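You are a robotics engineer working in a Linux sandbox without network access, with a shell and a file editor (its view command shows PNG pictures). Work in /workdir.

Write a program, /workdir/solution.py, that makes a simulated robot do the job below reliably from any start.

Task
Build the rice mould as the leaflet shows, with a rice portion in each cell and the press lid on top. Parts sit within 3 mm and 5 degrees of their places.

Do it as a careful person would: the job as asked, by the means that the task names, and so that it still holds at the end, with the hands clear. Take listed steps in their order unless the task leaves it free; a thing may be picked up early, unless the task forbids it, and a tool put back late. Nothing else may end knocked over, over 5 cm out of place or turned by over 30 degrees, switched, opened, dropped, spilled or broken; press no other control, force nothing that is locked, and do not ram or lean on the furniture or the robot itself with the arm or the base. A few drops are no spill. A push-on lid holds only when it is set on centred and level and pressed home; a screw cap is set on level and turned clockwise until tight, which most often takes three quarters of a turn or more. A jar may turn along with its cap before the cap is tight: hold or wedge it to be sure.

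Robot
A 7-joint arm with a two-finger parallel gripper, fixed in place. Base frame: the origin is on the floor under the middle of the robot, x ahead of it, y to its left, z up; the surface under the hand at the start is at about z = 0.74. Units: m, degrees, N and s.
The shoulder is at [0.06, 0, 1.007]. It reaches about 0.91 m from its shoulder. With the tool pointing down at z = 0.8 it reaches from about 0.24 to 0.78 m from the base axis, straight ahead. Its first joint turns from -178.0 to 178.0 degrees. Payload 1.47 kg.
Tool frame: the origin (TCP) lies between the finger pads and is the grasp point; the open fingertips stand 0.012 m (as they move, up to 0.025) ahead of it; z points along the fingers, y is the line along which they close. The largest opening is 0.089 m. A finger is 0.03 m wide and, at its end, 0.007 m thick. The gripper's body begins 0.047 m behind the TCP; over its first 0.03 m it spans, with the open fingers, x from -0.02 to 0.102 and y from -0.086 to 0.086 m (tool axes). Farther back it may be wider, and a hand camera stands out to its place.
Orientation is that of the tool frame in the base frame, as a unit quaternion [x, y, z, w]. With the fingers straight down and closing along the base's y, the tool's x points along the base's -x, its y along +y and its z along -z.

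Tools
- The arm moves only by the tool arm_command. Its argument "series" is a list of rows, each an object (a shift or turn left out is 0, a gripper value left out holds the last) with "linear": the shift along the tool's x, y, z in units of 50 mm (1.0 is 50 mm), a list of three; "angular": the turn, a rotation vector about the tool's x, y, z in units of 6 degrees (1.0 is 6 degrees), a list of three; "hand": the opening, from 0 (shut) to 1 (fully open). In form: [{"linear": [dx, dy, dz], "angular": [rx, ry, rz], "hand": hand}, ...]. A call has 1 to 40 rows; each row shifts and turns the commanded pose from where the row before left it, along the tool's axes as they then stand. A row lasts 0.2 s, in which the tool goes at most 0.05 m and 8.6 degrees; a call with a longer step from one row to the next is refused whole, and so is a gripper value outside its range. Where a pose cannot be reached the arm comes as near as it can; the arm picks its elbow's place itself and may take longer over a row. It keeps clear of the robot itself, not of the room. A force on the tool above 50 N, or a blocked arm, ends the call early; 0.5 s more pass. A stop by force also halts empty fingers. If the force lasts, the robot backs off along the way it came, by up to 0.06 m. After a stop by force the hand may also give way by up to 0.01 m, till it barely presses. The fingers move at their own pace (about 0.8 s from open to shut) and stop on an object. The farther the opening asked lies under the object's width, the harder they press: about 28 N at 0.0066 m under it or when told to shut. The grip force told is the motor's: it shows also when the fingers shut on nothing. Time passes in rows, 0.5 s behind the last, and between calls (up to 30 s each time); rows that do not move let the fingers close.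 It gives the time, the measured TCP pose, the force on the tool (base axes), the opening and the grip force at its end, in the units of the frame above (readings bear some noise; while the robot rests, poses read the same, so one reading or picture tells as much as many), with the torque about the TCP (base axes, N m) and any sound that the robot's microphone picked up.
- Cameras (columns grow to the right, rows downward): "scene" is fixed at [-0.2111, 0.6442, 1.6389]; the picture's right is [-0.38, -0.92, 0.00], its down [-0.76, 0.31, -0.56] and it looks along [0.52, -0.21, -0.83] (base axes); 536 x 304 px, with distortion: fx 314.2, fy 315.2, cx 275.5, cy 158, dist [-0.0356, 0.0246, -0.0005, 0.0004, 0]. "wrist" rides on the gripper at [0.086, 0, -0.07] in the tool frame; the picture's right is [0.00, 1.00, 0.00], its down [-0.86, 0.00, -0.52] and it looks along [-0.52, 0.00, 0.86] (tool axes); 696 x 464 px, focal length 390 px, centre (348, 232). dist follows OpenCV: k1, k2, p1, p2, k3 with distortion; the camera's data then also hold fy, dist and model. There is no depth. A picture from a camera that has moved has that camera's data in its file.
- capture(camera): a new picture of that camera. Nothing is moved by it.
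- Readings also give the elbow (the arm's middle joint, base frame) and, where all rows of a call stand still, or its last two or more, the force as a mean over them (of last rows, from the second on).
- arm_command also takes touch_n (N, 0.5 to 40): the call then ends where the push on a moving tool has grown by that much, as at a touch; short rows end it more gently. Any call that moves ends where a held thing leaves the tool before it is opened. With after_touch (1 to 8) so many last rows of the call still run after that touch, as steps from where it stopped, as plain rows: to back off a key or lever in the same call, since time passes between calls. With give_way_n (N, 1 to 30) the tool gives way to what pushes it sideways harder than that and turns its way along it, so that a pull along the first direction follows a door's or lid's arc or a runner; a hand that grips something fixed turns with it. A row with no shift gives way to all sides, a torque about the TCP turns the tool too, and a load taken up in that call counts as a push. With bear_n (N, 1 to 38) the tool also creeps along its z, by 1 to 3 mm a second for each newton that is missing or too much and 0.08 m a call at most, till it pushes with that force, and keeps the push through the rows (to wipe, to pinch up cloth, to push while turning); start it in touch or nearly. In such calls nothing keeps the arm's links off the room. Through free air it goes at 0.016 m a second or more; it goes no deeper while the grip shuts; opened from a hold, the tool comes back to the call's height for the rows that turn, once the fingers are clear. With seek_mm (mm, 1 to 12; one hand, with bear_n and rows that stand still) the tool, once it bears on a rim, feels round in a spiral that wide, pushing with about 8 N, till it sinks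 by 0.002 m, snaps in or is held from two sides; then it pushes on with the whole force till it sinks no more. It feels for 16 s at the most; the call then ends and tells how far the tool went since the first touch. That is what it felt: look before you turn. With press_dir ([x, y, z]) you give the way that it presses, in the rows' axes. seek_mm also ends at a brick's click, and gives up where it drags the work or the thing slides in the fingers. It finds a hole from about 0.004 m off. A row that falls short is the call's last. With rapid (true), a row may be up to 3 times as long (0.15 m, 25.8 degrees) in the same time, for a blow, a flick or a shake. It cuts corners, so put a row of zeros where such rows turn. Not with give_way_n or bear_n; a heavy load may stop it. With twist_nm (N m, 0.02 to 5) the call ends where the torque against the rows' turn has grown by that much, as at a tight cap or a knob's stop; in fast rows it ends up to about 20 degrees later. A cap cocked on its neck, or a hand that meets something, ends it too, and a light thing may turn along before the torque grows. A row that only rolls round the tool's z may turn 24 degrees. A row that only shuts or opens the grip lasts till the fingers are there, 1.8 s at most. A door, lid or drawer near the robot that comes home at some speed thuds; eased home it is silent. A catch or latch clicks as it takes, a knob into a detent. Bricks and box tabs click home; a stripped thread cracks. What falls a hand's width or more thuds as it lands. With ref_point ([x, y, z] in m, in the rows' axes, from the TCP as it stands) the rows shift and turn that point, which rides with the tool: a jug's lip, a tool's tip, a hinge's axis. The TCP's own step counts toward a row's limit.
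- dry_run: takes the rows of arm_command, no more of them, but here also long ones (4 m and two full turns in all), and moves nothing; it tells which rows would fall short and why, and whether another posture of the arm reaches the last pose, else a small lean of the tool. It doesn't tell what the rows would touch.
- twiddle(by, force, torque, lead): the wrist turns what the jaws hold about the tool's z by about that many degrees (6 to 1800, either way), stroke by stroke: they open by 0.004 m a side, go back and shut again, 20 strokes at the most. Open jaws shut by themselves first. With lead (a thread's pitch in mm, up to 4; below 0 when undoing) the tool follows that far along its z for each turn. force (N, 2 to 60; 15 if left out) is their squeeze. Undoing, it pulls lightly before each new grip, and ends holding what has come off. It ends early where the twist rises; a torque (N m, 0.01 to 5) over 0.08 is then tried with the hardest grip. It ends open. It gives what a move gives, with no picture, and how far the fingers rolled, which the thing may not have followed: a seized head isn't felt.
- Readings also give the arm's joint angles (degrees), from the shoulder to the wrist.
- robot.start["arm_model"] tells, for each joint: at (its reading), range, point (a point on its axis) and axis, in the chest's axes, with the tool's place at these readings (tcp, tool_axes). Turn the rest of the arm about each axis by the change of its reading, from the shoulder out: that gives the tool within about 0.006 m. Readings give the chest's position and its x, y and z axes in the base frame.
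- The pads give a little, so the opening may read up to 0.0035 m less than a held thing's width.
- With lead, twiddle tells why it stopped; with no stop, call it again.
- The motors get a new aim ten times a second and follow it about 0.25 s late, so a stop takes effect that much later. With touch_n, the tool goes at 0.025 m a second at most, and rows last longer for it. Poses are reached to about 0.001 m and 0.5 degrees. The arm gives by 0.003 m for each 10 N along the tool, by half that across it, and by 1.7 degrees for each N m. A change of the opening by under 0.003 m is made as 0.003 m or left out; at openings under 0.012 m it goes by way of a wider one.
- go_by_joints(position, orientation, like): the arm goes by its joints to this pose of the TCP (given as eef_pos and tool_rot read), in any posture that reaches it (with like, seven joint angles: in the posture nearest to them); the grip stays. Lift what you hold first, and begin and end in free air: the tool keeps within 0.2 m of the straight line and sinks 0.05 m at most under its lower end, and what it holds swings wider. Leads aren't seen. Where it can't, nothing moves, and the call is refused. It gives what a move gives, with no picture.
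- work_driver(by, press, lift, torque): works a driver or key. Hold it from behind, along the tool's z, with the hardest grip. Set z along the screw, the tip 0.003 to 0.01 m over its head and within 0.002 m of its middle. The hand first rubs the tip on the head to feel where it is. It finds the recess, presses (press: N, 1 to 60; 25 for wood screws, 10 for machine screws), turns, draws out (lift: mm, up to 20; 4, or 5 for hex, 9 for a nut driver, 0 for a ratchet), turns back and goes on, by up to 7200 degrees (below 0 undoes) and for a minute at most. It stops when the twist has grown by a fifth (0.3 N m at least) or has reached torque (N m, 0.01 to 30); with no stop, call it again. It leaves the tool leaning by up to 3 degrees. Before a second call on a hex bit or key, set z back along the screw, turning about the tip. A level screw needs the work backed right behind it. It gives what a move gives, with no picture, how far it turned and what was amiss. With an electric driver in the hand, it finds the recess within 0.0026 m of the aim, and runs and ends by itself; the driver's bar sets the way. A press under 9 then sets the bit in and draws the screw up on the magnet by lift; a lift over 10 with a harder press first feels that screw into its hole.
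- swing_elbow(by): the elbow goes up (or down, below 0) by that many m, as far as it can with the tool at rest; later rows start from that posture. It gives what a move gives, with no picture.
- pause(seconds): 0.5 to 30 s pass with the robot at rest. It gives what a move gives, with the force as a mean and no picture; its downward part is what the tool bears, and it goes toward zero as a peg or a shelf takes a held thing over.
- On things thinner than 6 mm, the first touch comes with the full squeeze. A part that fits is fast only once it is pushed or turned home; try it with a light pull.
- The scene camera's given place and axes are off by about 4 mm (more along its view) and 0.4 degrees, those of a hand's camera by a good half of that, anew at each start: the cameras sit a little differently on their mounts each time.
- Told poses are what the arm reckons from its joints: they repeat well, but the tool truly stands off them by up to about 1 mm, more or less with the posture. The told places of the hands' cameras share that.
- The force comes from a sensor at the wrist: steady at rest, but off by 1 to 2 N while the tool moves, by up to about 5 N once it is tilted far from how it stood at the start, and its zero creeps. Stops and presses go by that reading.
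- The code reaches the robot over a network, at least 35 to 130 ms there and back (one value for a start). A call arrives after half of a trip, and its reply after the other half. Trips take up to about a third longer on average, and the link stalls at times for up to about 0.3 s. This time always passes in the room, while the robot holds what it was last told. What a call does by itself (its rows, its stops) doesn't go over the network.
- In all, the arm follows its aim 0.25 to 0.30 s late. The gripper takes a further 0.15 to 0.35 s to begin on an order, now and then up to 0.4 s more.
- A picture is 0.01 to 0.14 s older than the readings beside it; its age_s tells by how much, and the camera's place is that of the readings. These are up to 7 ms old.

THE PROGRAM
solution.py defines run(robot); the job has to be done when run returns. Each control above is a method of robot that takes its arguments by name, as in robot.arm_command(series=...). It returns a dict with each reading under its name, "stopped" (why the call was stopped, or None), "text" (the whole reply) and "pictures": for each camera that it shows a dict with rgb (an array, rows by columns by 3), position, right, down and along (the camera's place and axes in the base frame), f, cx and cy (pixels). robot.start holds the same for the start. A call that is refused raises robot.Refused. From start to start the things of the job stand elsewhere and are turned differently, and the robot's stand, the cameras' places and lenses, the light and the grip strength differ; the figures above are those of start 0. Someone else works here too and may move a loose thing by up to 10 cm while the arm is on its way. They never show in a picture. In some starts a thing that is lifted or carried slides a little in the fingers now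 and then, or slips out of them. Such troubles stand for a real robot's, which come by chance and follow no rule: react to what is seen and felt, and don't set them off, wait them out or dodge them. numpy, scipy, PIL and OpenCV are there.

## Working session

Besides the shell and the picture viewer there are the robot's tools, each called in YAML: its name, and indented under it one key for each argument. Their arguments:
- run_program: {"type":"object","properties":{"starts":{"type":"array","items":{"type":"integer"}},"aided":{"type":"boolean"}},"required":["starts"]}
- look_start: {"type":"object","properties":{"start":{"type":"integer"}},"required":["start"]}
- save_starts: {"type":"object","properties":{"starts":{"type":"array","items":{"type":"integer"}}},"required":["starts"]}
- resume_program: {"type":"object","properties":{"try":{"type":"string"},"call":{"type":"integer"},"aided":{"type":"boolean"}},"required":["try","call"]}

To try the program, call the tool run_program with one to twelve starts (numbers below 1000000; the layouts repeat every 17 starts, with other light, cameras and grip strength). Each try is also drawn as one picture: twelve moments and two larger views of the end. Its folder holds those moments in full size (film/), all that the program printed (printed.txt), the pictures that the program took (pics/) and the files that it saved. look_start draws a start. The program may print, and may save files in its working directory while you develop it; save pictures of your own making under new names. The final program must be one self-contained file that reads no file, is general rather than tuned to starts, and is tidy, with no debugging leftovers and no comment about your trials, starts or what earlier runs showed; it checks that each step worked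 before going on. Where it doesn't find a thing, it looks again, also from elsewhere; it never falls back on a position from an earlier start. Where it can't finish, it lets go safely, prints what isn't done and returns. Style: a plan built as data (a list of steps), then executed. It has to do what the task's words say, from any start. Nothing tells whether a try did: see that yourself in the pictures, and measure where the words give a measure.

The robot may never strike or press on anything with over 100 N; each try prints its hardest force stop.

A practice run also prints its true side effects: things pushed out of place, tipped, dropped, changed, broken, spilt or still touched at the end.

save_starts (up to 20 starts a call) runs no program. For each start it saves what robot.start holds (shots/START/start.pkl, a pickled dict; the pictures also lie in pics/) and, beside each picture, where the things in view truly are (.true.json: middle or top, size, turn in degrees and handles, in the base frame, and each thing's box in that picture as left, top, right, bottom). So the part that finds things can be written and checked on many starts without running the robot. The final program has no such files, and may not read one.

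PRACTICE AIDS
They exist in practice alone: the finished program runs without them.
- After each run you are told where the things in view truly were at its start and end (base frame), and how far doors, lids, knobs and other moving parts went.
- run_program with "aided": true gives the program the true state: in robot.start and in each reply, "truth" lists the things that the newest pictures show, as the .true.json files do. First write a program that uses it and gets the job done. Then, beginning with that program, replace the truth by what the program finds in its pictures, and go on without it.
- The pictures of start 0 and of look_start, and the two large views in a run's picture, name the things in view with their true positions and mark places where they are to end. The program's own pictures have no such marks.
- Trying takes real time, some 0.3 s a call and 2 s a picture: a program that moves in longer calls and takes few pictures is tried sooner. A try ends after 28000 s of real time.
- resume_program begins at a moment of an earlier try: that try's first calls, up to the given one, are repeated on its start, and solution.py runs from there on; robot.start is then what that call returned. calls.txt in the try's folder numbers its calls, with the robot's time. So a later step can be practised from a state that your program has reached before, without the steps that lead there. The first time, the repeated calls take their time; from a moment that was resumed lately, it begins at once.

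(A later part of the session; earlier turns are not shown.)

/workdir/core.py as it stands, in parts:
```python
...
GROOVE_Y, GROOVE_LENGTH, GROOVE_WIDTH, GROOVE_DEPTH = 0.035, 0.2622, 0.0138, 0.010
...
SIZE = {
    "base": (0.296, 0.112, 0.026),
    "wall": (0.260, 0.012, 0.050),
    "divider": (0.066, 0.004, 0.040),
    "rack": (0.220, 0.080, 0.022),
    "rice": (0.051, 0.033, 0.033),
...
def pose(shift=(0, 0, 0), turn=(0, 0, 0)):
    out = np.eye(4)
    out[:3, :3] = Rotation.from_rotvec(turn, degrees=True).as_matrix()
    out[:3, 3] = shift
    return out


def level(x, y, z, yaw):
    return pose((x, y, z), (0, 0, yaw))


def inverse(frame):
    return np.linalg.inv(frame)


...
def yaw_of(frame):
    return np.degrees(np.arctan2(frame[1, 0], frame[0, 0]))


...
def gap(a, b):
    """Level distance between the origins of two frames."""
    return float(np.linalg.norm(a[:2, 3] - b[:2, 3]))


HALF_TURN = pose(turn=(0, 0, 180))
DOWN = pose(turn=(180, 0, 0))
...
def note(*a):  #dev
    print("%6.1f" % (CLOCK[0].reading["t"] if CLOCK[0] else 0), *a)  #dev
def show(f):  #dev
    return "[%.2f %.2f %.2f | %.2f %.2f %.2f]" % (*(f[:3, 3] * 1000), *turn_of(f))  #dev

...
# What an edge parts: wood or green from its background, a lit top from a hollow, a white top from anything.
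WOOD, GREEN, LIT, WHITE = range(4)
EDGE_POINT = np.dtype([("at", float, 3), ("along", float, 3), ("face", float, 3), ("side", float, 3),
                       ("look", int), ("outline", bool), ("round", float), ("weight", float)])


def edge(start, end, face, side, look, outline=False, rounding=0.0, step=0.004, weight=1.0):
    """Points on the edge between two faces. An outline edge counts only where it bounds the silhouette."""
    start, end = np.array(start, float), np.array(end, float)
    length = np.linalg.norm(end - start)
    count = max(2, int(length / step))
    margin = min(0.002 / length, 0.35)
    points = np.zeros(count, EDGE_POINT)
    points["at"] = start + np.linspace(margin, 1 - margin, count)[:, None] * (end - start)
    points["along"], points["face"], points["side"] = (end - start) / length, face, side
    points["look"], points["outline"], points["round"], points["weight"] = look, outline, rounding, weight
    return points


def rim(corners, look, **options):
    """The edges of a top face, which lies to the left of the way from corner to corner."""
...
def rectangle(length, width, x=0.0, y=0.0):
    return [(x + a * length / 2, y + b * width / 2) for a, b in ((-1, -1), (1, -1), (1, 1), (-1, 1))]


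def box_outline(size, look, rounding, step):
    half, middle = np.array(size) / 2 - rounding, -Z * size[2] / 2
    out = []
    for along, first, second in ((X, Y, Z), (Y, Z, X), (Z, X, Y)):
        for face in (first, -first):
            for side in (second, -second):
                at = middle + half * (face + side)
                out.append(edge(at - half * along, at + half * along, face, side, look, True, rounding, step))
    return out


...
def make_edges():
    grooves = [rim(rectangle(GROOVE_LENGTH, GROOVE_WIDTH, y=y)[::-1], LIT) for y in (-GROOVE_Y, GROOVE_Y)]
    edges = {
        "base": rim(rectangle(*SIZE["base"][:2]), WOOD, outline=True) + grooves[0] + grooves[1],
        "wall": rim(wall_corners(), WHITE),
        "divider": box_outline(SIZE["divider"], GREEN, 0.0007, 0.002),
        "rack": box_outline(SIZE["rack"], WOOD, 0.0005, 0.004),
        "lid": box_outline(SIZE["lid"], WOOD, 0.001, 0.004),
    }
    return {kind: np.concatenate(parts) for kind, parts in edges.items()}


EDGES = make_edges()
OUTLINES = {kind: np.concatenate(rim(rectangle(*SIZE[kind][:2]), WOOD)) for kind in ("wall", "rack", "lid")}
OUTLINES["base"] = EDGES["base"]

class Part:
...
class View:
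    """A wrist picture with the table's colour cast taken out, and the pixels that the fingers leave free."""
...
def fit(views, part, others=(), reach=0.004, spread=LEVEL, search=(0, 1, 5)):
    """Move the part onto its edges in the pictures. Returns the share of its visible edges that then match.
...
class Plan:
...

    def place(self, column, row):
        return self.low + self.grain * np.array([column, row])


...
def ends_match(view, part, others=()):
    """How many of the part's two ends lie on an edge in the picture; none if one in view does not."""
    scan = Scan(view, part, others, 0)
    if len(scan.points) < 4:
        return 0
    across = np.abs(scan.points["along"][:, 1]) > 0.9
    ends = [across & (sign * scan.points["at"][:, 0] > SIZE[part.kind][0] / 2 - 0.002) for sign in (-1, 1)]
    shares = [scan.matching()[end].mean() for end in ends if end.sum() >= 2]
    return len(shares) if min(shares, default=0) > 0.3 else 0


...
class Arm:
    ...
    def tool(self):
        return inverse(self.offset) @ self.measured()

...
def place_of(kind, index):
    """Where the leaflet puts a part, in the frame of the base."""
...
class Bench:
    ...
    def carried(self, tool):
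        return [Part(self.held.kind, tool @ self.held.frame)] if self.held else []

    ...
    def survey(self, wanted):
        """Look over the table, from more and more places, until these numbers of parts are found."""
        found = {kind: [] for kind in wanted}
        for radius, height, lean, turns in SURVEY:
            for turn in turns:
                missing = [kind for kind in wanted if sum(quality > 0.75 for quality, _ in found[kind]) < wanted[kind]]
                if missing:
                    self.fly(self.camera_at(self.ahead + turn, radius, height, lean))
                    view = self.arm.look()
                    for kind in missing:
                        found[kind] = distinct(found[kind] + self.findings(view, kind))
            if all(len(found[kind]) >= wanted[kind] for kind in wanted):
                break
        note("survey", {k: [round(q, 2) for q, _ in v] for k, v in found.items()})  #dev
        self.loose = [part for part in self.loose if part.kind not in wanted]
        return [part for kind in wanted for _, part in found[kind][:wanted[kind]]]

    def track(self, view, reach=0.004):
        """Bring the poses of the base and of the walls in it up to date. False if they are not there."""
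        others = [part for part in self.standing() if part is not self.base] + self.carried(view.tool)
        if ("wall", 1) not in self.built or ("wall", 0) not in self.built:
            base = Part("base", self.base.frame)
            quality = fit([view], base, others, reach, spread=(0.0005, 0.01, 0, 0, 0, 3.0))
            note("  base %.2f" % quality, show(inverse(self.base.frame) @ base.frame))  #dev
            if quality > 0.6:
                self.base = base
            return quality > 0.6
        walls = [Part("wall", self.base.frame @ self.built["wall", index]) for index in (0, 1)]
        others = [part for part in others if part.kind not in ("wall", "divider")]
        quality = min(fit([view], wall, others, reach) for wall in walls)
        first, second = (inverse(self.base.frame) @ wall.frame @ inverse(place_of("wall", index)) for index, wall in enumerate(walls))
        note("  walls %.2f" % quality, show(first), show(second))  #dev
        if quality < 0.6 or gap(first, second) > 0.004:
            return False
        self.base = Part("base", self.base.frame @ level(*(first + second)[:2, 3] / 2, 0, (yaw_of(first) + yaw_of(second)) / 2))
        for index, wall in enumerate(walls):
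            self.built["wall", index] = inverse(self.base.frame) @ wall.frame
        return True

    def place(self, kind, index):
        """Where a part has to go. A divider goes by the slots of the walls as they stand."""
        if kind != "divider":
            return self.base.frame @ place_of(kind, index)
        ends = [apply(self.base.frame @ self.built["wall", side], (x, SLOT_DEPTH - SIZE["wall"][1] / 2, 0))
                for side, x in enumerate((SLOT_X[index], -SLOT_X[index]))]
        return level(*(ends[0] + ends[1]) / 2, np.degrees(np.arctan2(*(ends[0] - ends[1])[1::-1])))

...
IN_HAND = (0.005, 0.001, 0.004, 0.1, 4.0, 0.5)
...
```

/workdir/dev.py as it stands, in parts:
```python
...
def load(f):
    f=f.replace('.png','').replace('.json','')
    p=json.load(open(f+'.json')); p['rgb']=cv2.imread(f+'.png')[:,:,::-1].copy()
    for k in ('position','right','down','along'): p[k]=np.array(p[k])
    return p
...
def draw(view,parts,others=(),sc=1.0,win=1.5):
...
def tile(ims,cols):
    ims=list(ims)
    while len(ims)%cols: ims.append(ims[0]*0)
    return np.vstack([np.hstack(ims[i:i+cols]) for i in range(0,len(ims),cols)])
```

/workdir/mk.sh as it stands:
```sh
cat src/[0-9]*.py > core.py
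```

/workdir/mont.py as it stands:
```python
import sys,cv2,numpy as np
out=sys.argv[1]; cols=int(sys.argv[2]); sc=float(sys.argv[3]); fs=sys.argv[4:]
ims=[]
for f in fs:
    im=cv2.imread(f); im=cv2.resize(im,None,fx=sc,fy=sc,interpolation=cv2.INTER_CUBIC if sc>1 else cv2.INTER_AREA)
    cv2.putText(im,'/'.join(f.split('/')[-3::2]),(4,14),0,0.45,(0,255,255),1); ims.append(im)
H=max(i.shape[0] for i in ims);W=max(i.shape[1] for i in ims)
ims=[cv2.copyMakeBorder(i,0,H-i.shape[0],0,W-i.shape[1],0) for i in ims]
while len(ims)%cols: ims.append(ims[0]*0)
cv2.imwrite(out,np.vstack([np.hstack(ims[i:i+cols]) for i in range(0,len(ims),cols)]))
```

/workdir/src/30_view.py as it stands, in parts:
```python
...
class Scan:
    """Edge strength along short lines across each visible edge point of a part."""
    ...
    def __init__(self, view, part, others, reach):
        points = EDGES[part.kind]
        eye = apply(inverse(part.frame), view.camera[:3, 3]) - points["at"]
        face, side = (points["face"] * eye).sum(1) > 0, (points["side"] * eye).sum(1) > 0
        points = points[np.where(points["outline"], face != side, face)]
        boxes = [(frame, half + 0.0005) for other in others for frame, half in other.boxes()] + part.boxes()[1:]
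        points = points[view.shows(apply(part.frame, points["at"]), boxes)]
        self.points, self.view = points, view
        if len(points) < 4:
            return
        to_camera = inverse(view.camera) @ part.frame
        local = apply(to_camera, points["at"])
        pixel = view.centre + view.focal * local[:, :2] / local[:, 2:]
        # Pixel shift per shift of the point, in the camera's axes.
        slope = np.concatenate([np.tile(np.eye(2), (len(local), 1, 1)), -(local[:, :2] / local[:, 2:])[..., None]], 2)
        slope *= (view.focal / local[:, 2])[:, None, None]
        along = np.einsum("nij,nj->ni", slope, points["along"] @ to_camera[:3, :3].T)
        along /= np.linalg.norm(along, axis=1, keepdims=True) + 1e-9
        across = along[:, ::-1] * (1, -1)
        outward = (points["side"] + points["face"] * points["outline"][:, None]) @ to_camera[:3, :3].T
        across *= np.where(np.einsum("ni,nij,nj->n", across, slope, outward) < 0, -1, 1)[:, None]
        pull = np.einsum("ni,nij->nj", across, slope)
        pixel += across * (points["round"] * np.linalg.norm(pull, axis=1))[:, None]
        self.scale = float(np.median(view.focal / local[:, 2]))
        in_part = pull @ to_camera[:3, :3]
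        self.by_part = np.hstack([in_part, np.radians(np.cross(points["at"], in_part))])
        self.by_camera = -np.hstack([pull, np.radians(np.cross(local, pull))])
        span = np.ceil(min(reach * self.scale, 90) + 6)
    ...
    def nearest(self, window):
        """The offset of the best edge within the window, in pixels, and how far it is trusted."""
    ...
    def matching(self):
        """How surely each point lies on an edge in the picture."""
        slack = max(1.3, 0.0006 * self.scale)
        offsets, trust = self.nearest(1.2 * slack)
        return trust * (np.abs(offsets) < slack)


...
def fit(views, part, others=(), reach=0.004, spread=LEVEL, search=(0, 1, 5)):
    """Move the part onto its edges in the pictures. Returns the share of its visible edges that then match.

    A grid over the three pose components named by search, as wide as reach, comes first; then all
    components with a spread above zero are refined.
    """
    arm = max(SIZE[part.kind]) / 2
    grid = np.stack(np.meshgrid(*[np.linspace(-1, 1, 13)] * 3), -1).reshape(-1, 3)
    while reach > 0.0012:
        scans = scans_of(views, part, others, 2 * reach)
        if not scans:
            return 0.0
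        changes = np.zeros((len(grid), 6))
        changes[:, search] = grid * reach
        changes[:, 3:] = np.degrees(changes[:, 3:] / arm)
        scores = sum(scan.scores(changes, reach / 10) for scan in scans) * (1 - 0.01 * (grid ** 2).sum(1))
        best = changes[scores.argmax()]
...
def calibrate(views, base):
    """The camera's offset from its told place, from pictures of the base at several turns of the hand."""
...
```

run_program:
  starts: [5,8]

```text
start 5: the program ran to its end; ended at 88 s after 58 calls; force stops 0; side effects: md wall is still touched; picture: runs/010_start5/film.png
truly, at the start (base frame, m): mould base middle [0.46, 0.059, 0.753], turned -94.0 degrees; slotted wall middle [0.593, 0.335, 0.765], turned -87.0 degrees; slotted wall middle [0.659, 0.336, 0.765], turned 76.0 degrees; divider middle [0.348, 0.458, 0.772], turned -82.0 degrees; divider middle [0.353, 0.422, 0.772], turned -82.0 degrees; divider middle [0.358, 0.386, 0.772], turned -82.0 degrees; divider middle [0.363, 0.351, 0.772], turned -82.0 degrees; divider middle [0.368, 0.315, 0.772], turned -82.0 degrees; divider middle [0.373, 0.279, 0.772], turned -82.0 degrees; rice portion middle [0.389, -0.196, 0.76], turned -87.0 degrees; rice portion middle [0.393, -0.266, 0.76], turned -87.0 degrees; rice portion middle [0.396, -0.336, 0.76], turned -87.0 degrees; rice portion middle [0.473, -0.227, 0.76], turned -87.0 degrees; rice portion middle [0.476, -0.297, 0.76], turned -87.0 degrees; press lid middle [0.616, -0.055, 0.764], turned -79.0 degrees; divider rack middle [0.36, 0.369, 0.751], turned -82.0 degrees
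truly, at the end (base frame, m): mould base middle [0.46, 0.059, 0.753], turned -94.0 degrees; slotted wall middle [0.495, 0.057, 0.781], turned -94.0 degrees; slotted wall middle [0.431, 0.132, 0.851], turned 85.0 degrees; divider middle [0.348, 0.458, 0.772], turned -82.0 degrees; divider middle [0.353, 0.422, 0.772], turned -82.0 degrees; divider middle [0.358, 0.386, 0.772], turned -82.0 degrees; divider middle [0.363, 0.351, 0.772], turned -82.0 degrees; divider middle [0.368, 0.315, 0.772], turned -82.0 degrees; divider middle [0.373, 0.279, 0.772], turned -82.0 degrees; rice portion middle [0.389, -0.196, 0.76], turned -87.0 degrees; rice portion middle [0.393, -0.266, 0.76], turned -87.0 degrees; rice portion middle [0.396, -0.336, 0.76], turned -87.0 degrees; rice portion middle [0.473, -0.227, 0.76], turned -87.0 degrees; rice portion middle [0.476, -0.297, 0.76], turned -87.0 degrees; press lid middle [0.616, -0.055, 0.764], turned -79.0 degrees; divider rack middle [0.36, 0.369, 0.751], turned -82.0 degrees
   0.0 == find the base
   4.4 survey {'base': [1.0]}
  20.8 cal [0.12 -0.81 -3.91 | -0.15 -0.13 0.10] [460.35 59.44 766.00 | 0.00 0.00 85.41]
  20.8 == find the parts
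  38.0 survey {'wall': [np.float64(1.0), np.float64(1.0)], 'rack': [0.82], 'rice': [np.float64(0.98), np.float64(0.95), np.float64(0.92), np.float64(0.91)], 'lid': [1.0]}
  38.0 == wall 1
  38.0 grasp wall r 0.630 0 0 0
  43.6   confirm 1.00 2 [-0.29 -1.07 0.00 | 0.00 0.00 -0.05]
  49.1   grip 0.0119 28.4 [-0.1, 0.0, 0.7] [-0.14 0.30 -0.37 | -0.00 0.16 0.03]
  57.1   held 0.98 [-0.74 0.26 0.20 | 0.00 -0.57 -0.27]
  57.1   base 0.98 [0.30 0.09 0.00 | 0.00 0.00 -0.09]
  60.3   held 0.96 [-0.08 0.04 0.08 | 0.00 0.22 0.00]
  60.3   base 0.99 [0.00 -0.10 0.00 | 0.00 0.00 0.05]
  63.7   seat 0 [0.54 0.58 -0.73 | 0.00 -0.19 -0.07] [-0.4, -0.3, -0.4] [0.11, -0.03, 0.03]
  66.9 == wall 2
  66.9 grasp wall r 0.687 0 0 0
  73.8   confirm 0.98 1 [0.65 0.86 0.00 | 0.00 0.00 -0.06]
  80.2   grip 0.0119 28.1 [-0.3, 0.0, 0.6] [0.08 -0.00 0.17 | 0.16 -0.02 -0.13]
  88.1   held 1.00 [0.27 -0.22 0.55 | -0.01 0.43 -0.35]
  88.1   base 0.54 [0.19 0.05 0.00 | 0.00 0.00 0.09]
Not done: wall 2 - the base is not where it was

start 8: the program ran to its end; ended at 88 s after 61 calls; force stops 0; side effects: md wall is still touched; picture: runs/010_start8/film.png
truly, at the start (base frame, m): mould base middle [0.392, -0.055, 0.753], turned 65.0 degrees; slotted wall middle [0.625, 0.248, 0.765], turned -93.0 degrees; slotted wall middle [0.582, 0.275, 0.765], turned 90.0 degrees; divider middle [0.435, 0.326, 0.772], turned -88.0 degrees; divider middle [0.437, 0.29, 0.772], turned -88.0 degrees; divider middle [0.438, 0.254, 0.772], turned -88.0 degrees; divider middle [0.439, 0.218, 0.772], turned -88.0 degrees; divider middle [0.441, 0.182, 0.772], turned -88.0 degrees; divider middle [0.442, 0.146, 0.772], turned -88.0 degrees; rice portion middle [0.415, -0.308, 0.76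], turned -103.0 degrees; rice portion middle [0.399, -0.377, 0.76], turned -103.0 degrees; rice portion middle [0.382, -0.445, 0.76], turned -103.0 degrees; rice portion middle [0.486, -0.362, 0.76], turned -103.0 degrees; rice portion middle [0.47, -0.43, 0.76], turned -103.0 degrees; press lid middle [0.608, -0.087, 0.764], turned -107.0 degrees; red tray middle [0.438, -0.386, 0.745], turned -103.0 degrees
truly, at the end (base frame, m): mould base middle [0.392, -0.055, 0.753], turned 65.0 degrees; slotted wall middle [0.425, -0.07, 0.797], turned -115.0 degrees; slotted wall middle [0.361, -0.04, 0.781], turned 65.0 degrees; divider middle [0.435, 0.326, 0.772], turned -88.0 degrees; divider middle [0.437, 0.29, 0.772], turned -88.0 degrees; divider middle [0.438, 0.254, 0.772], turned -88.0 degrees; divider middle [0.439, 0.218, 0.772], turned -88.0 degrees; divider middle [0.441, 0.182, 0.772], turned -88.0 degrees; divider middle [0.442, 0.146, 0.772], turned -88.0 degrees; rice portion middle [0.415, -0.308, 0.76], turned -103.0 degrees; rice portion middle [0.399, -0.377, 0.76], turned -103.0 degrees; rice portion middle [0.382, -0.445, 0.76], turned -103.0 degrees; press lid middle [0.608, -0.087, 0.764], turned -107.0 degrees; divider rack middle [0.439, 0.236, 0.751], turned -88.0 degrees; red tray middle [0.438, -0.386, 0.745], turned -103.0 degrees; mould leaflet middle [0.838, 0.036, 0.873], turned -87.0 degrees
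   0.0 == find the base
   4.4 survey {'base': [1.0]}
  21.2 cal [-0.25 -0.33 -1.53 | 0.01 0.09 0.00] [392.07 -54.85 766.00 | 0.00 0.00 64.95]
  21.2 == find the parts
  37.4 survey {'wall': [np.float64(0.8), np.float64(0.78)], 'rack': [0.75], 'rice': [np.float64(0.99), np.float64(0.99), np.float64(0.99), np.float64(0.97), np.float64(0.95)], 'lid': [1.0]}
  37.4 == wall 1
  37.4 grasp wall r 0.590 0 0 0
  42.4   confirm 1.00 2 [0.27 -0.22 0.00 | 0.00 0.00 0.03]
  47.8   grip 0.0121 26.1 [-0.6, 0.2, 0.1] [-0.29 -0.32 0.30 | -0.24 -0.08 0.01]
  55.3   held 1.00 [0.68 0.46 0.86 | -0.00 0.03 -0.05]
  55.3   base 1.00 [-0.24 0.08 0.00 | 0.00 0.00 -0.01]
  58.5   held 1.00 [0.05 -0.00 0.06 | 0.00 -0.09 -0.01]
  58.5   base 1.00 [-0.00 -0.16 0.00 | 0.00 0.00 0.01]
  61.8   seat 0 [1.20 0.41 -0.60 | 0.06 -0.04 0.02] [-0.6, 0.4, -0.9] [-0.17, 0.06, -0.06]
  65.1 == wall 2
  65.1 grasp wall r 0.616 0 0 0
  71.4   confirm 1.00 2 [-0.06 0.36 0.00 | 0.00 0.00 0.09]
  77.6   grip 0.0121 25.7 [-0.6, -0.2, 0.0] [0.25 -0.20 -0.18 | 0.08 -0.08 -0.05]
  83.5   held 0.96 [-0.35 -0.55 0.93 | 0.00 -0.17 -0.08]
  83.5   base 0.66 [0.45 0.02 0.00 | 0.00 0.00 0.12]
  87.4   held 1.00 [-0.04 -0.00 -0.01 | 0.00 0.08 -0.01]
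  87.4   base 0.56 [-0.00 0.30 0.00 | 0.00 0.00 -0.12]
Not done: wall 2 - the base is not where it was
```

```bash
cd /workdir; ls runs/010_start8/pics runs/010_start5/pics | grep png | tr '\n' ' '; cat > t_h.py <<'EOF'
from core import *
import dev,glob
ims=[]
for R,c,bf,ks in (('runs/010_start8/pics/',pose((-.00025,-.00033,-.00153),(.01,.09,0)),level(.39207,-.05485,.766,64.95),(-3,-2)),('runs/010_start5/pics/',pose((.00012,-.00081,-.00391),(-.15,-.13,.1)),level(.46035,.05944,.766,85.41),(-1,))):
  for k in ks:
    f=sorted(glob.glob(R+'*wrist.png'))[k]
    v=View(dev.load(f),c,0.012)
    w=Part('wall',v.tool@inverse(level(0,0,-0.008,0)@DOWN)); w2=Part('wall',w.frame@HALF_TURN)
    q=[fit([v],p,reach=0.004,spread=IN_HAND,search=(0,2,4)) for p in (w,w2)]; w=(w,w2)[int(np.argmax(q))]
    o=max((Part('wall',bf@place_of('wall',i)) for i in (0,1)),key=lambda p:np.linalg.norm((inverse(w.frame)@p.frame)[1,3]))
    b=Part('base',bf); print(q,fit([v],b,[w,o],reach=0.001),show(inverse(bf)@b.frame), fit([v],o,[w],reach=0.002))
    ims.append(dev.draw(v,[w,b,o],[w,o],sc=1.4))
cv2.imwrite('v/a.png',dev.tile(ims,2))
EOF
python t_h.py
```

```text
000_scene.png 000_wrist.png 003_wrist.png 007_wrist.png 011_wrist.png 015_wrist.png 018_wrist.png 022_wrist.png 026_wrist.png 031_wrist.png 042_wrist.png 046_wrist.png 053_wrist.png 059_wrist.png 070_wrist.png 071_wrist.png 000_scene.png 000_wrist.png 003_wrist.png 007_wrist.png 011_wrist.png 015_wrist.png 018_wrist.png 022_wrist.png 026_wrist.png 031_wrist.png 042_wrist.png 045_wrist.png 053_wrist.png 059_wrist.png 070_wrist.png 074_wrist.png 075_wrist.png [0.4145884399596652, 0.9583333333333334] 0.5998025356943356 [-0.08 0.06 0.00 | 0.00 0.00 0.06] 0.9465840338233188
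[0.4001535116937841, 0.9583333333333334] 0.5378659035399675 [-0.00 0.27 0.00 | 0.00 0.00 -0.04] 1.0
[1.0, 0.4406358513319533] 0.5473825784025386 [0.13 0.00 0.00 | 0.00 0.00 0.09] 0.990909090909091
```

View /workdir/v/a.png

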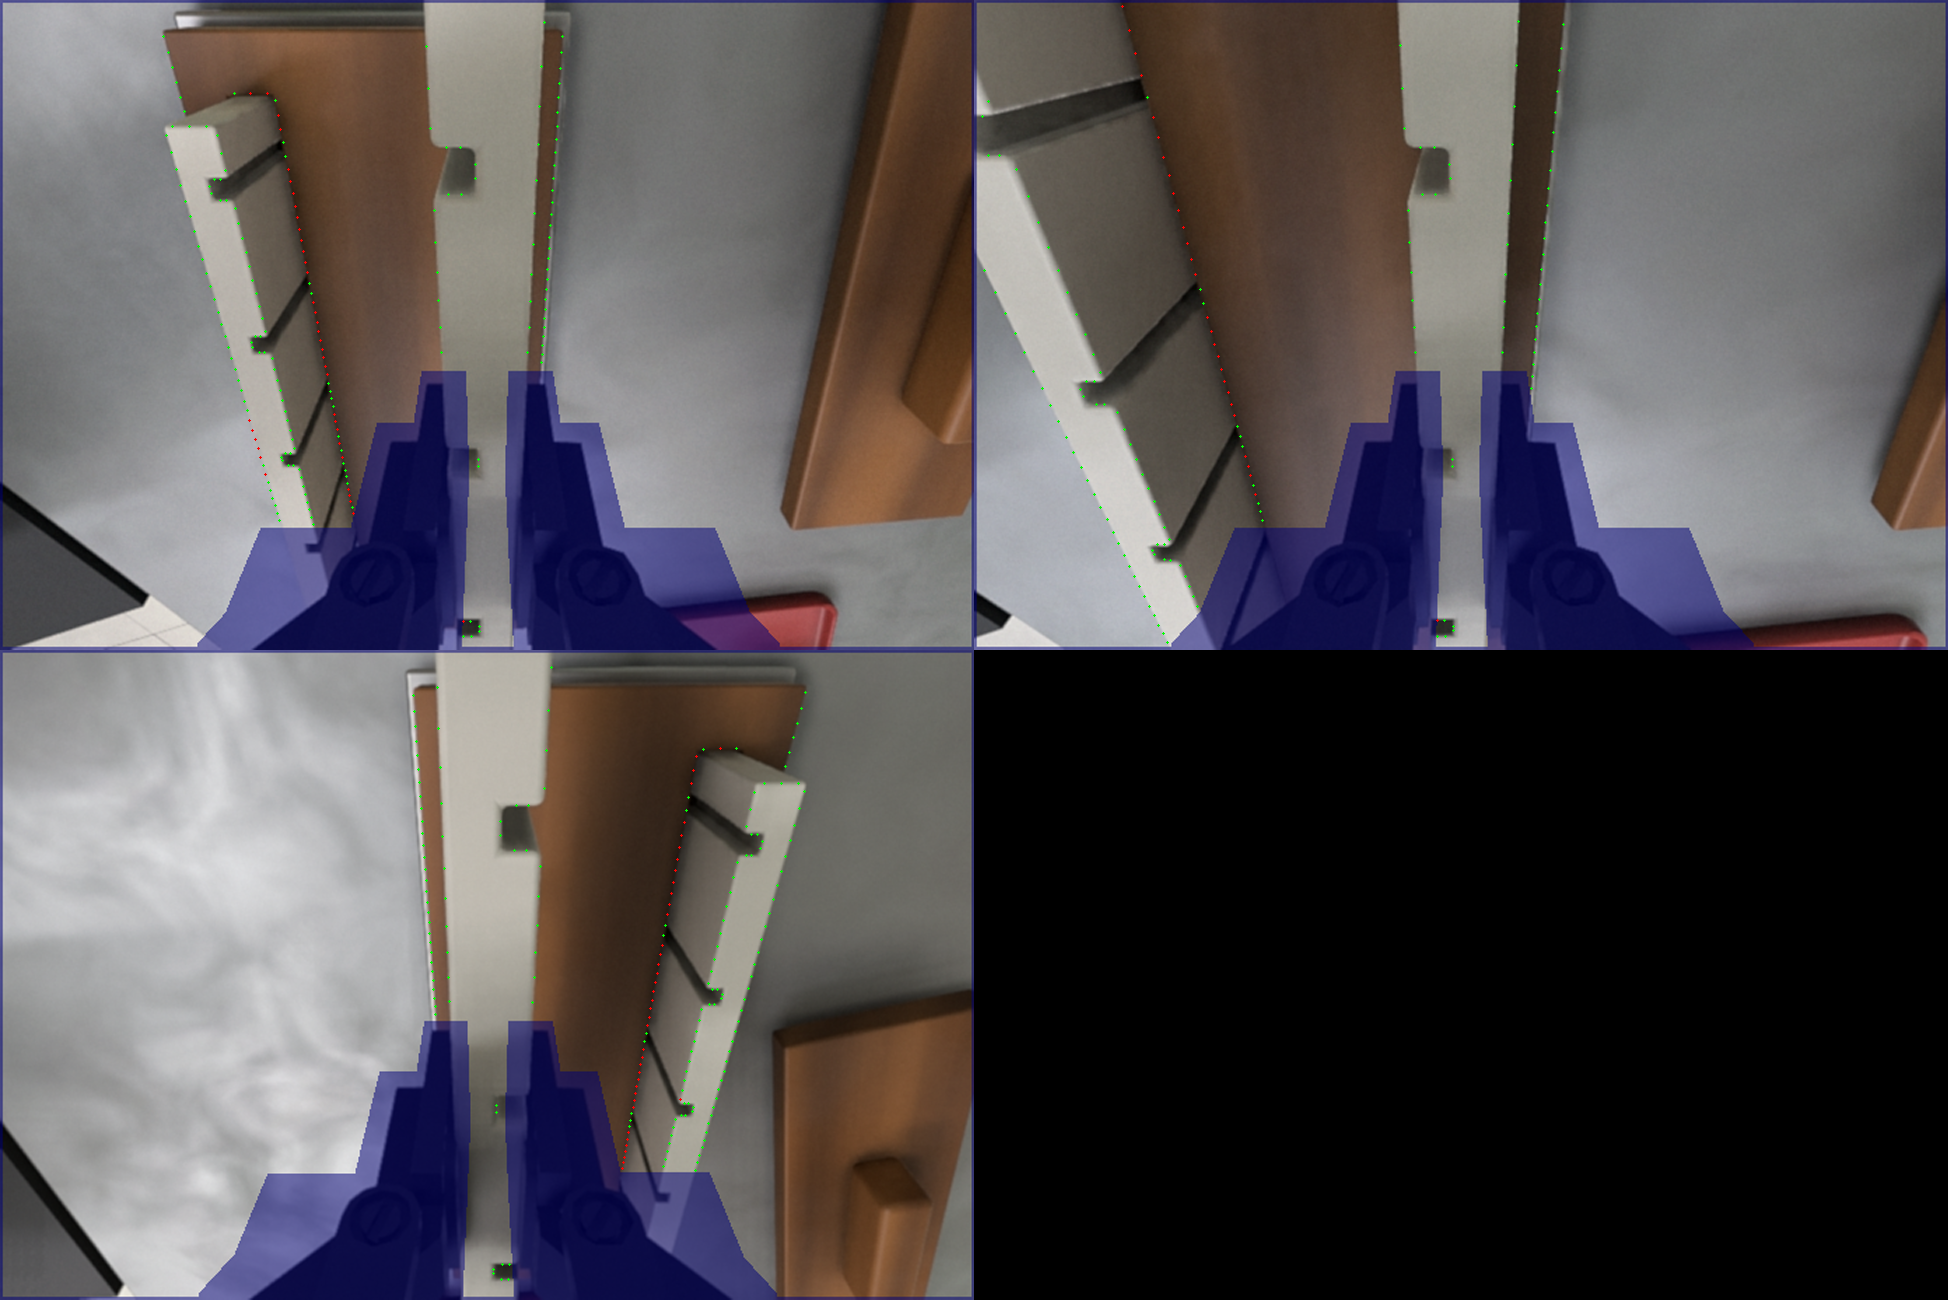

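```bash
cd /workdir; python - <<'EOF'
s=open('src/20_shapes.py').read()
s=s.replace('''WOOD, GREEN, LIT, WHITE = range(4)
''','''WOOD, GREEN, LIT, WHITE = range(4)
# When an edge counts: whenever its first face shows, only on the silhouette, or only when both faces show.
TOP, OUTLINE, CREASE = range(3)
''')
s=s.replace('("outline", bool)','("when", int)').replace("look, outline=False,","look, when=TOP,")
s=s.replace('''"""Points on the edge between two faces. An outline edge counts only where it bounds the silhouette."""''','''"""Points on the edge between two faces."""''')
s=s.replace('points["outline"], points["round"], points["weight"] = look, outline,','points["when"], points["round"], points["weight"] = look, when,')
s=s.replace("face, side, look, True, rounding","face, side, look, OUTLINE, rounding")
s=s.replace('''    edges = {
        "base": rim(rectangle(*SIZE["base"][:2]), WOOD, outline=True) + grooves[0] + grooves[1],''','''    board = rectangle(*SIZE["base"][:2])
    edges = {
        "base": rim(board, WOOD, when=OUTLINE) + rim(board, LIT, when=CREASE)[1::2] + grooves[0] + grooves[1],''')
s=s.replace('OUTLINES["base"] = EDGES["base"]','OUTLINES["base"] = EDGES["base"][EDGES["base"]["when"] != CREASE]')
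open('src/20_shapes.py','w').write(s)
s=open('src/30_view.py').read()
s=s.replace('np.where(points["outline"], face != side, face)','np.choose(points["when"], [face, face != side, face & side])')
s=s.replace('points["face"] * points["outline"][:, None]','points["face"] * (points["when"] == OUTLINE)[:, None]')
s=s.replace("half + 0.0005) for other","half + 0.0025) for other")
open('src/30_view.py','w').write(s)
EOF
sh mk.sh; python t_h.py; cat > t_c2.py <<'EOF'
from core import *
import dev,glob
for R,bf in (('runs/010_start8/pics/',level(.39207,-.05485,.766,64.95)),('runs/010_start5/pics/',level(.46035,.05944,.766,85.41))):
    vs=[View(dev.load(R+f'{i:03d}_wrist.png'),np.eye(4),0.0888) for i in (7,11,15)]
    base=Part('base',bf); c=calibrate(vs,base); print(show(c),show(base.frame))
    vs.append(View(dev.load(R+'042_wrist.png'),c,0.012))
    for v in vs:
        s=Scan(v,base,[],0); o,t=s.nearest(3); m=s.points['when']==CREASE
        if m.any(): print('  crease',m.sum(),(np.median(o[m])/s.scale*1000).round(2),t[m].mean().round(2),s.matching()[m].mean().round(2))
EOF
python t_c2.py
```

```text
[0.4145884399596652, 0.9583333333333334] 0.6 [0.48 -0.29 0.00 | 0.00 0.00 0.21] 0.9465840338233188
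[0.4001535116937841, 0.9583333333333334] 0.7666666666666667 [0.00 0.29 0.00 | 0.00 0.00 -0.07] 1.0
[1.0, 0.4406358513319533] 0.42652039420573173 [-0.47 0.29 0.00 | 0.00 0.00 -0.02] 0.990909090909091
[-0.25 -0.33 -1.53 | 0.01 0.09 0.00] [392.07 -54.85 766.00 | 0.00 0.00 64.95]
  crease 28 -0.62 0.67 0.36
[0.12 -0.81 -3.91 | -0.15 -0.13 0.10] [460.35 59.44 766.00 | 0.00 0.00 85.41]
  crease 28 0.07 0.71 0.71
```

```bash
cd /workdir; python - <<'EOF'
s=open('src/20_shapes.py').read()
s=s.replace('''# When an edge counts: whenever its first face shows, only on the silhouette, or only when both faces show.
TOP, OUTLINE, CREASE = range(3)
''','')
s=s.replace('("when", int)','("outline", bool)').replace("look, when=TOP,","look, outline=False,")
s=s.replace('''"""Points on the edge between two faces."""''','''"""Points on the edge between two faces. An outline edge counts only where it bounds the silhouette."""''')
s=s.replace('points["when"], points["round"], points["weight"] = look, when,','points["outline"], points["round"], points["weight"] = look, outline,')
s=s.replace("face, side, look, OUTLINE, rounding","face, side, look, True, rounding")
s=s.replace('''    board = rectangle(*SIZE["base"][:2])
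''','').replace('rim(board, WOOD, when=OUTLINE) + rim(board, LIT, when=CREASE)[1::2]','rim(rectangle(*SIZE["base"][:2]), WOOD, outline=True)')
s=s.replace('OUTLINES["base"] = EDGES["base"][EDGES["base"]["when"] != CREASE]','OUTLINES["base"] = EDGES["base"]')
open('src/20_shapes.py','w').write(s)
s=open('src/30_view.py').read()
s=s.replace('np.choose(points["when"], [face, face != side, face & side])','np.where(points["outline"], face != side, face)')
s=s.replace('points["face"] * (points["when"] == OUTLINE)[:, None]','points["face"] * points["outline"][:, None]')
open('src/30_view.py','w').write(s)
s=open('src/40_find.py').read()
s=s.replace('> SIZE[part.kind][0] / 2 - 0.002) for','> min(SIZE[part.kind][0], GROOVE_LENGTH) / 2 - 0.002) for')
open('src/40_find.py','w').write(s)
s=open('src/60_bench.py').read()
i=s.index("    def track("); j=s.index("    def place(")
s=s[:i]+'''    def track(self, view, reach=0.004):
        """Bring the poses of the base and of the walls in it up to date. False if they are not there."""
        walls = {index: Part(kind, self.base.frame @ frame) for (kind, index), frame in self.built.items() if kind == "wall"}
        load, base = self.carried(view.tool), Part("base", self.base.frame)
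        qualities = [fit([view], wall, load, reach) for wall in walls.values()]
        implied = [inverse(base.frame) @ wall.frame @ inverse(place_of("wall", index)) for index, wall in walls.items()]
        if len(walls) == 2:
            base.frame = base.frame @ level(*sum(implied)[:2, 3] / 2, 0, (yaw_of(implied[0]) + yaw_of(implied[1])) / 2)
            qualities.append(float(gap(*implied) < 0.004))
        elif walls:
            if gap(implied[0], np.eye(4)) > 0.002:
                base.frame = base.frame @ implied[0]
            fit([view], base, load + list(walls.values()), 0.002, spread=(0, 0.002, 0, 0, 0, 0.3), search=(1, 1, 1))
        else:
            qualities.append(fit([view], base, load, reach))
        note("  track", np.round(qualities, 2), show(inverse(self.base.frame) @ base.frame), *map(show, implied))  #dev
        if min(qualities) < 0.6:
            return False
        self.base = base
        for index, wall in walls.items():
            self.built["wall", index] = inverse(base.frame) @ wall.frame
        return True

'''+s[j:]
open('src/60_bench.py','w').write(s)
s=open('src/30_view.py').read()
s=s.replace('''    grid = np.stack(np.meshgrid(*[np.linspace(-1, 1, 13)] * 3), -1).reshape(-1, 3)
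''','''    grid = np.array(list(itertools.product(np.linspace(-1, 1, 13), repeat=len(search))))
''').replace("A grid over the three pose","A grid over the pose")
open('src/30_view.py','w').write(s)
EOF
sed -i 's/search=(1, 1, 1)/search=(1,)/' src/60_bench.py; sed -i 's/\[round(q, 2) for q, _ in v\]/[round(float(q), 2) for q, _ in v]/' src/60_bench.py; sh mk.sh; cp core.py solution.py
```

```text
(no output)
```

run_program:
  starts: [5,8]

```text
start 5: the program ran to its end; ended at 215 s after 152 calls; force stops 0; side effects: md divider is still touched; picture: runs/011_start5/film.png
truly, at the start (base frame, m): mould base middle [0.46, 0.059, 0.753], turned -94.0 degrees; slotted wall middle [0.593, 0.335, 0.765], turned -87.0 degrees; slotted wall middle [0.659, 0.336, 0.765], turned 76.0 degrees; divider middle [0.348, 0.458, 0.772], turned -82.0 degrees; divider middle [0.353, 0.422, 0.772], turned -82.0 degrees; divider middle [0.358, 0.386, 0.772], turned -82.0 degrees; divider middle [0.363, 0.351, 0.772], turned -82.0 degrees; divider middle [0.368, 0.315, 0.772], turned -82.0 degrees; divider middle [0.373, 0.279, 0.772], turned -82.0 degrees; rice portion middle [0.389, -0.196, 0.76], turned -87.0 degrees; rice portion middle [0.393, -0.266, 0.76], turned -87.0 degrees; rice portion middle [0.396, -0.336, 0.76], turned -87.0 degrees; rice portion middle [0.473, -0.227, 0.76], turned -87.0 degrees; rice portion middle [0.476, -0.297, 0.76], turned -87.0 degrees; press lid middle [0.616, -0.055, 0.764], turned -79.0 degrees; divider rack middle [0.36, 0.369, 0.751], turned -82.0 degrees
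truly, at the end (base frame, m): mould base middle [0.46, 0.059, 0.753], turned -94.0 degrees; slotted wall middle [0.495, 0.057, 0.781], turned -94.0 degrees; slotted wall middle [0.426, 0.062, 0.781], turned 86.0 degrees; divider middle [0.348, 0.457, 0.772], turned -82.0 degrees; divider middle [0.353, 0.422, 0.772], turned -82.0 degrees; divider middle [0.461, 0.085, 0.835], turned -95.0 degrees; divider middle [0.459, 0.036, 0.786], turned -95.0 degrees; divider middle [0.469, 0.174, 0.786], turned -95.0 degrees; divider middle [0.452, -0.056, 0.786], turned -95.0 degrees; rice portion middle [0.389, -0.196, 0.76], turned -87.0 degrees; rice portion middle [0.393, -0.266, 0.76], turned -87.0 degrees; rice portion middle [0.396, -0.336, 0.76], turned -87.0 degrees; rice portion middle [0.473, -0.227, 0.76], turned -87.0 degrees; rice portion middle [0.476, -0.297, 0.76], turned -87.0 degrees; press lid middle [0.616, -0.055, 0.764], turned -79.0 degrees; divider rack middle [0.36, 0.368, 0.751], turned -82.0 degrees
0 | 0.00 0.00 -0.00] [-0.76 -0.05 0.00 | 0.00 0.00 -0.21]
  84.8   held 1.00 [0.13 -0.08 0.25 | 0.00 -0.19 0.03]
  84.8   track [0.98] [0.00 -0.49 0.00 | 0.00 0.00 -0.00] [-0.53 -0.48 0.00 | 0.00 0.00 -0.09]
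  88.3   seat 0 [-0.18 -0.26 -1.31 | 0.00 0.11 0.22] [0.0, -0.1, -0.9] [0.02, 0.0, 0.0]
  91.7 == divider 1
  91.7 grasp divider r 0.420 0 0 0
  97.9   confirm 0.90 2 [-0.88 2.04 0.00 | 0.00 0.00 -0.71]
 103.0   grip 0.0041 25.5 [-0.1, 0.0, 0.6] [-0.43 -0.33 0.20 | -0.11 -0.01 -0.08]
 108.1   held 1.00 [-0.49 0.05 0.17 | -0.00 -1.02 -0.01]
 108.1   track [1. 1. 1.] [-0.54 -0.79 0.00 | 0.00 0.00 -0.10] [-0.71 -0.98 0.00 | 0.00 0.00 -0.14] [-0.37 -0.60 0.00 | 0.00 0.00 -0.05]
 114.4   seat 0 [0.84 0.12 -0.25 | -0.18 0.02 0.02] [-0.3, -0.2, 0.2] [0.03, -0.03, 0.0]
 117.7 == divider 2
 117.7 grasp divider r 0.441 0 0 0
 123.0   confirm 0.92 2 [-1.15 2.11 0.00 | 0.00 0.00 -0.87]
 128.2   grip 0.0041 25.7 [0.0, -0.2, 0.2] [0.69 0.22 0.13 | -0.01 0.11 0.11]
 133.8   held 0.97 [0.32 0.42 0.27 | -0.01 -0.51 -0.06]
 133.8   track [0.98 0.91 1.  ] [-0.29 1.43 0.00 | 0.00 0.00 0.03] [-0.31 1.03 0.00 | 0.00 0.00 0.10] [-0.27 1.83 0.00 | 0.00 0.00 -0.04]
 140.9   seat 0 [0.86 0.25 -0.43 | 0.14 0.05 0.24] [-0.1, -0.2, 1.2] [0.02, 0.0, 0.01]
 144.1 == divider 3
 144.1 grasp divider r 0.464 0 0 0
 148.8   confirm 0.95 2 [-1.52 2.45 0.00 | 0.00 0.00 -0.92]
 153.8   grip 0.0041 25.4 [0.2, -0.1, 0.2] [0.59 -0.37 0.33 | 0.00 0.00 -0.05]
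 159.2   held 1.00 [-0.38 0.15 0.40 | -0.00 -1.55 -0.02]
 159.2   track [0.92 0.9  1.  ] [0.27 -0.87 0.00 | 0.00 0.00 0.01] [-0.22 -1.27 0.00 | 0.00 0.00 -0.01] [0.75 -0.46 0.00 | 0.00 0.00 0.02]
 165.5   seat 0 [-0.24 0.13 -0.49 | 0.06 -0.29 0.12] [0.5, 0.0, 0.7] [-0.01, 0.05, 0.01]
 168.7 == divider 4
 168.7 grasp divider r 0.488 0 0 0
 175.4   confirm 0.90 2 [-1.72 2.20 0.00 | 0.00 0.00 -0.91]
 180.6   grip 0.0041 25.2 [-0.1, -0.1, 0.6] [0.36 -0.21 0.11 | 0.01 -0.11 -0.04]
 187.3   held 1.00 [0.73 0.47 -2.32 | 0.00 2.59 -0.07]
 187.3   track [0.94 0.85 1.  ] [0.07 0.29 0.00 | 0.00 0.00 -0.01] [-0.26 -0.11 0.00 | 0.00 0.00 -0.05] [0.41 0.68 0.00 | 0.00 0.00 0.02]
 193.5   seat 0 [0.79 -0.25 -2.45 | 0.22 -0.06 0.18] [0.2, -0.1, 0.5] [0.02, 0.0, 0.0]
 200.6   seat 0.0015 [-0.33 -0.35 -2.50 | -0.35 0.19 -0.27] [-0.5, -0.3, 1.7] [0.04, -0.05, 0.0]
 212.8   seat 0.003 [-0.56 -0.63 -2.59 | 0.09 -0.28 -0.05] [1.9, -2.2, 0.6] [0.0, -0.04, 0.05]
Not done: divider 4 - the divider does not go in
 214.9 AIM OFF [-1.06 -1.88 -0.06 | 0.20 -0.40 -0.05]

start 8: the program ran to its end; ended at 434 s after 333 calls; force stops 0; side effects: none; picture: runs/011_start8/film.png
truly, at the start (base frame, m): mould base middle [0.392, -0.055, 0.753], turned 65.0 degrees; slotted wall middle [0.625, 0.248, 0.765], turned -93.0 degrees; slotted wall middle [0.582, 0.275, 0.765], turned 90.0 degrees; divider middle [0.435, 0.326, 0.772], turned -88.0 degrees; divider middle [0.437, 0.29, 0.772], turned -88.0 degrees; divider middle [0.438, 0.254, 0.772], turned -88.0 degrees; divider middle [0.439, 0.218, 0.772], turned -88.0 degrees; divider middle [0.441, 0.182, 0.772], turned -88.0 degrees; divider middle [0.442, 0.146, 0.772], turned -88.0 degrees; rice portion middle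 [0.415, -0.308, 0.76], turned -103.0 degrees; rice portion middle [0.399, -0.377, 0.76], turned -103.0 degrees; rice portion middle [0.382, -0.445, 0.76], turned -103.0 degrees; rice portion middle [0.486, -0.362, 0.76], turned -103.0 degrees; rice portion middle [0.47, -0.43, 0.76], turned -103.0 degrees; press lid middle [0.608, -0.087, 0.764], turned -107.0 degrees; red tray middle [0.438, -0.386, 0.745], turned -103.0 degrees
truly, at the end (base frame, m): mould base middle [0.392, -0.055, 0.753], turned 65.0 degrees; slotted wall middle [0.424, -0.07, 0.781], turned -115.0 degrees; slotted wall middle [0.36, -0.039, 0.781], turned 65.0 degrees; divider middle [0.441, 0.049, 0.786], turned -116.0 degrees; press lid middle [0.392, -0.054, 0.824], turned -115.0 degrees; divider rack middle [0.439, 0.235, 0.751], turned -88.0 degrees; red tray middle [0.438, -0.386, 0.745], turned -103.0 degrees
[-0.28 0.53 0.00 | 0.00 0.00 -0.02] [-0.76 -0.22 0.00 | 0.00 0.00 0.02]
 262.8   seat 0 [-0.13 -0.04 -1.12 | 0.01 0.21 0.11] [0.0, -0.1, 0.5] [0.01, 0.0, 0.0]
 266.0 == rice portion 1
 266.0 grasp rice r 0.472 0 0 0
 271.5   confirm rice 1 [1.82 1.36 0.00 | 0.00 0.00 -0.69]
 276.5   grip 0.0319 3.2 [0.1, 0.3, 0.6] [0.16 -0.03 -0.12 | -0.11 0.01 -0.17]
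 282.5   track [1.   0.94 1.  ] [1.11 0.15 0.00 | 0.00 0.00 -0.01] [1.65 0.67 0.00 | 0.00 0.00 -0.13] [0.57 -0.37 0.00 | 0.00 0.00 0.10]
 285.5   lower None 3.0
 289.5 == rice portion 2
 289.5 grasp rice r 0.508 0 0 0
 296.1   confirm rice 1 [1.95 1.24 0.00 | 0.00 0.00 -4.14]
 301.1   grip 0.0319 5.1 [-0.4, -0.3, 0.2] [-0.06 -0.41 -0.54 | -0.23 0.02 0.07]
 306.7   track [0.89 0.93 1.  ] [-0.72 -0.24 0.00 | 0.00 0.00 0.04] [-0.07 0.19 0.00 | 0.00 0.00 -0.05] [-1.37 -0.67 0.00 | 0.00 0.00 0.13]
 309.6   lower None 4.2
 312.9 == rice portion 3
 312.9 grasp rice r 0.562 0 0 0
 318.3   confirm rice 1 [2.87 0.98 0.00 | 0.00 0.00 -2.46]
 322.7   grip 0.0319 4.1 [-0.3, 0.0, -0.1] [0.12 -0.26 0.07 | 0.10 -0.13 -0.21]
 330.0   track [0.96 0.95 1.  ] [-0.39 -0.05 0.00 | 0.00 0.00 -0.03] [0.00 0.35 0.00 | 0.00 0.00 -0.11] [-0.78 -0.44 0.00 | 0.00 0.00 0.04]
 332.9   lower None 3.8
 336.3 == rice portion 4
 346.3 survey {'rice': [0.97, 0.95]}
 346.3 grasp rice r 0.596 0 0 0
 352.6   confirm rice 1 [2.14 0.33 0.00 | 0.00 0.00 -2.40]
 357.5   grip 0.0319 3.6 [-0.3, 0.0, 0.1] [0.15 0.04 -0.13 | -0.11 0.01 -0.00]
 363.6   track [0.93 0.95 1.  ] [-0.12 0.14 0.00 | 0.00 0.00 0.02] [0.12 0.54 0.00 | 0.00 0.00 -0.04] [-0.36 -0.25 0.00 | 0.00 0.00 0.08]
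 366.5   lower None 3.4
 369.7 == rice portion 5
 380.2 survey {'rice': [0.95]}
 380.2 grasp rice r 0.550 0 0 0
 386.4   confirm rice 1 [1.64 0.75 0.00 | 0.00 0.00 -3.87]
 391.3   grip 0.0319 3.1 [-0.3, -0.2, -0.3] [-0.08 -0.02 0.17 | -0.09 0.24 0.07]
 397.7   track [1.   0.97 1.  ] [-0.31 0.16 0.00 | 0.00 0.00 -0.04] [-0.11 0.49 0.00 | 0.00 0.00 -0.08] [-0.51 -0.17 0.00 | 0.00 0.00 -0.00]
 400.5   lower None 3.5
 403.8 == press lid
 403.8 grasp lid r 0.554 0 0 0
 409.7   confirm 0.98 2 [-1.44 -0.42 0.00 | 0.00 0.00 -0.09]
 415.2   grip 0.022 26.5 [-0.6, -0.2, -0.3] [0.25 -0.18 0.18 | 0.09 0.07 -0.18]
 420.7   held 1.00 [0.00 0.15 0.58 | 0.00 0.23 -0.29]
 420.7   track [0.99 1.   1.  ] [0.26 -0.82 0.00 | 0.00 0.00 -0.03] [0.60 -0.64 0.00 | 0.00 0.00 -0.11] [-0.08 -1.00 0.00 | 0.00 0.00 0.05]
 426.0   seat 0 [0.25 0.22 3.50 | 0.04 -0.08 0.14] [-0.4, -0.1, -3.0] [0.01, -0.06, -0.01]
```

```bash
cd /workdir; tail -5 runs/011_start8/printed.txt | cut -c1-200; grep -E "seat|held" runs/011_start8/printed.txt | cut -c1-150; ls runs/011_start8/pics/*wrist.png | tail -26 | xargs python mont.py v/a.png 5 0.55
```

```text
 409.7   confirm 0.98 2 [-1.44 -0.42 0.00 | 0.00 0.00 -0.09]
 415.2   grip 0.022 26.5 [-0.6, -0.2, -0.3] [0.25 -0.18 0.18 | 0.09 0.07 -0.18]
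 420.7   held 1.00 [0.00 0.15 0.58 | 0.00 0.23 -0.29]
 420.7   track [0.99 1.   1.  ] [0.26 -0.82 0.00 | 0.00 0.00 -0.03] [0.60 -0.64 0.00 | 0.00 0.00 -0.11] [-0.08 -1.00 0.00 | 0.00 0.00 0.05]
 426.0   seat 0 [0.25 0.22 3.50 | 0.04 -0.08 0.14] [-0.4, -0.1, -3.0] [0.01, -0.06, -0.01]
  54.6   held 1.00 [0.55 0.14 0.65 | 0.00 -0.11 -0.22]
  57.7   held 1.00 [0.04 0.00 0.07 | -0.00 -0.06 -0.03]
  60.4   seat 0 [-0.02 0.34 -7.73 | 0.09 -0.18 0.01] [-0.4, 0.2, -1.7] [-0.04, -0.07, -0.01]
  67.0   seat 0.0015 [0.15 -0.06 -0.63 | 0.06 0.07 0.01] [-0.8, 0.6, 0.0] [0.12, -0.14, 0.03]
  89.4   held 0.98 [-0.92 -0.06 0.50 | 0.00 -0.25 -0.20]
  92.5   held 0.98 [-0.01 -0.01 -0.01 | 0.00 0.10 -0.02]
  95.8   seat 0 [0.28 0.09 -1.11 | 0.10 -0.08 -0.23] [-0.8, 0.3, 1.1] [-0.23, 0.03, -0.06]
 116.2   held 0.86 [-0.98 0.31 1.53 | 0.00 -0.27 -0.04]
 118.8   seat 0 [0.56 -0.12 -38.44 | 0.16 -0.07 -0.26] [-0.2, 0.1, -0.3] [-0.02, -0.03, 0.0]
 126.1   seat 0.0015 [0.91 0.29 -0.64 | 0.16 -0.07 0.11] [-0.5, 0.2, -0.2] [-0.02, -0.08, 0.0]
 147.7   held 0.89 [-0.93 0.31 0.50 | 0.01 -1.07 -0.04]
 153.9   seat 0 [0.98 0.24 -0.80 | 0.13 0.07 0.09] [-0.4, 0.1, 0.6] [-0.03, -0.05, 0.0]
 174.7   held 0.93 [-0.60 0.29 0.42 | 0.01 -2.27 -0.04]
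 180.9   seat 0 [0.20 0.17 -1.44 | -0.32 -0.08 0.01] [0.3, 0.0, 0.7] [0.01, 0.02, 0.0]
 202.3   held 0.97 [-0.47 0.26 0.59 | 0.00 0.14 -0.04]
 208.5   seat 0 [0.09 -0.21 -0.99 | -0.22 0.19 0.13] [0.0, 0.3, -0.4] [-0.03, -0.01, -0.01]
 228.3   held 0.91 [-0.92 0.31 0.79 | 0.01 -1.94 -0.04]
 234.6   seat 0 [-0.25 0.17 -0.94 | 0.02 -0.29 -0.08] [0.1, -0.2, 0.6] [-0.03, 0.0, 0.0]
 256.6   held 1.00 [-0.94 0.09 0.91 | 0.00 -0.37 -0.01]
 262.8   seat 0 [-0.13 -0.04 -1.12 | 0.01 0.21 0.11] [0.0, -0.1, 0.5] [0.01, 0.0, 0.0]
 420.7   held 1.00 [0.00 0.15 0.58 | 0.00 0.23 -0.29]
 426.0   seat 0 [0.25 0.22 3.50 | 0.04 -0.08 0.14] [-0.4, -0.1, -3.0] [0.01, -0.06, -0.01]
```

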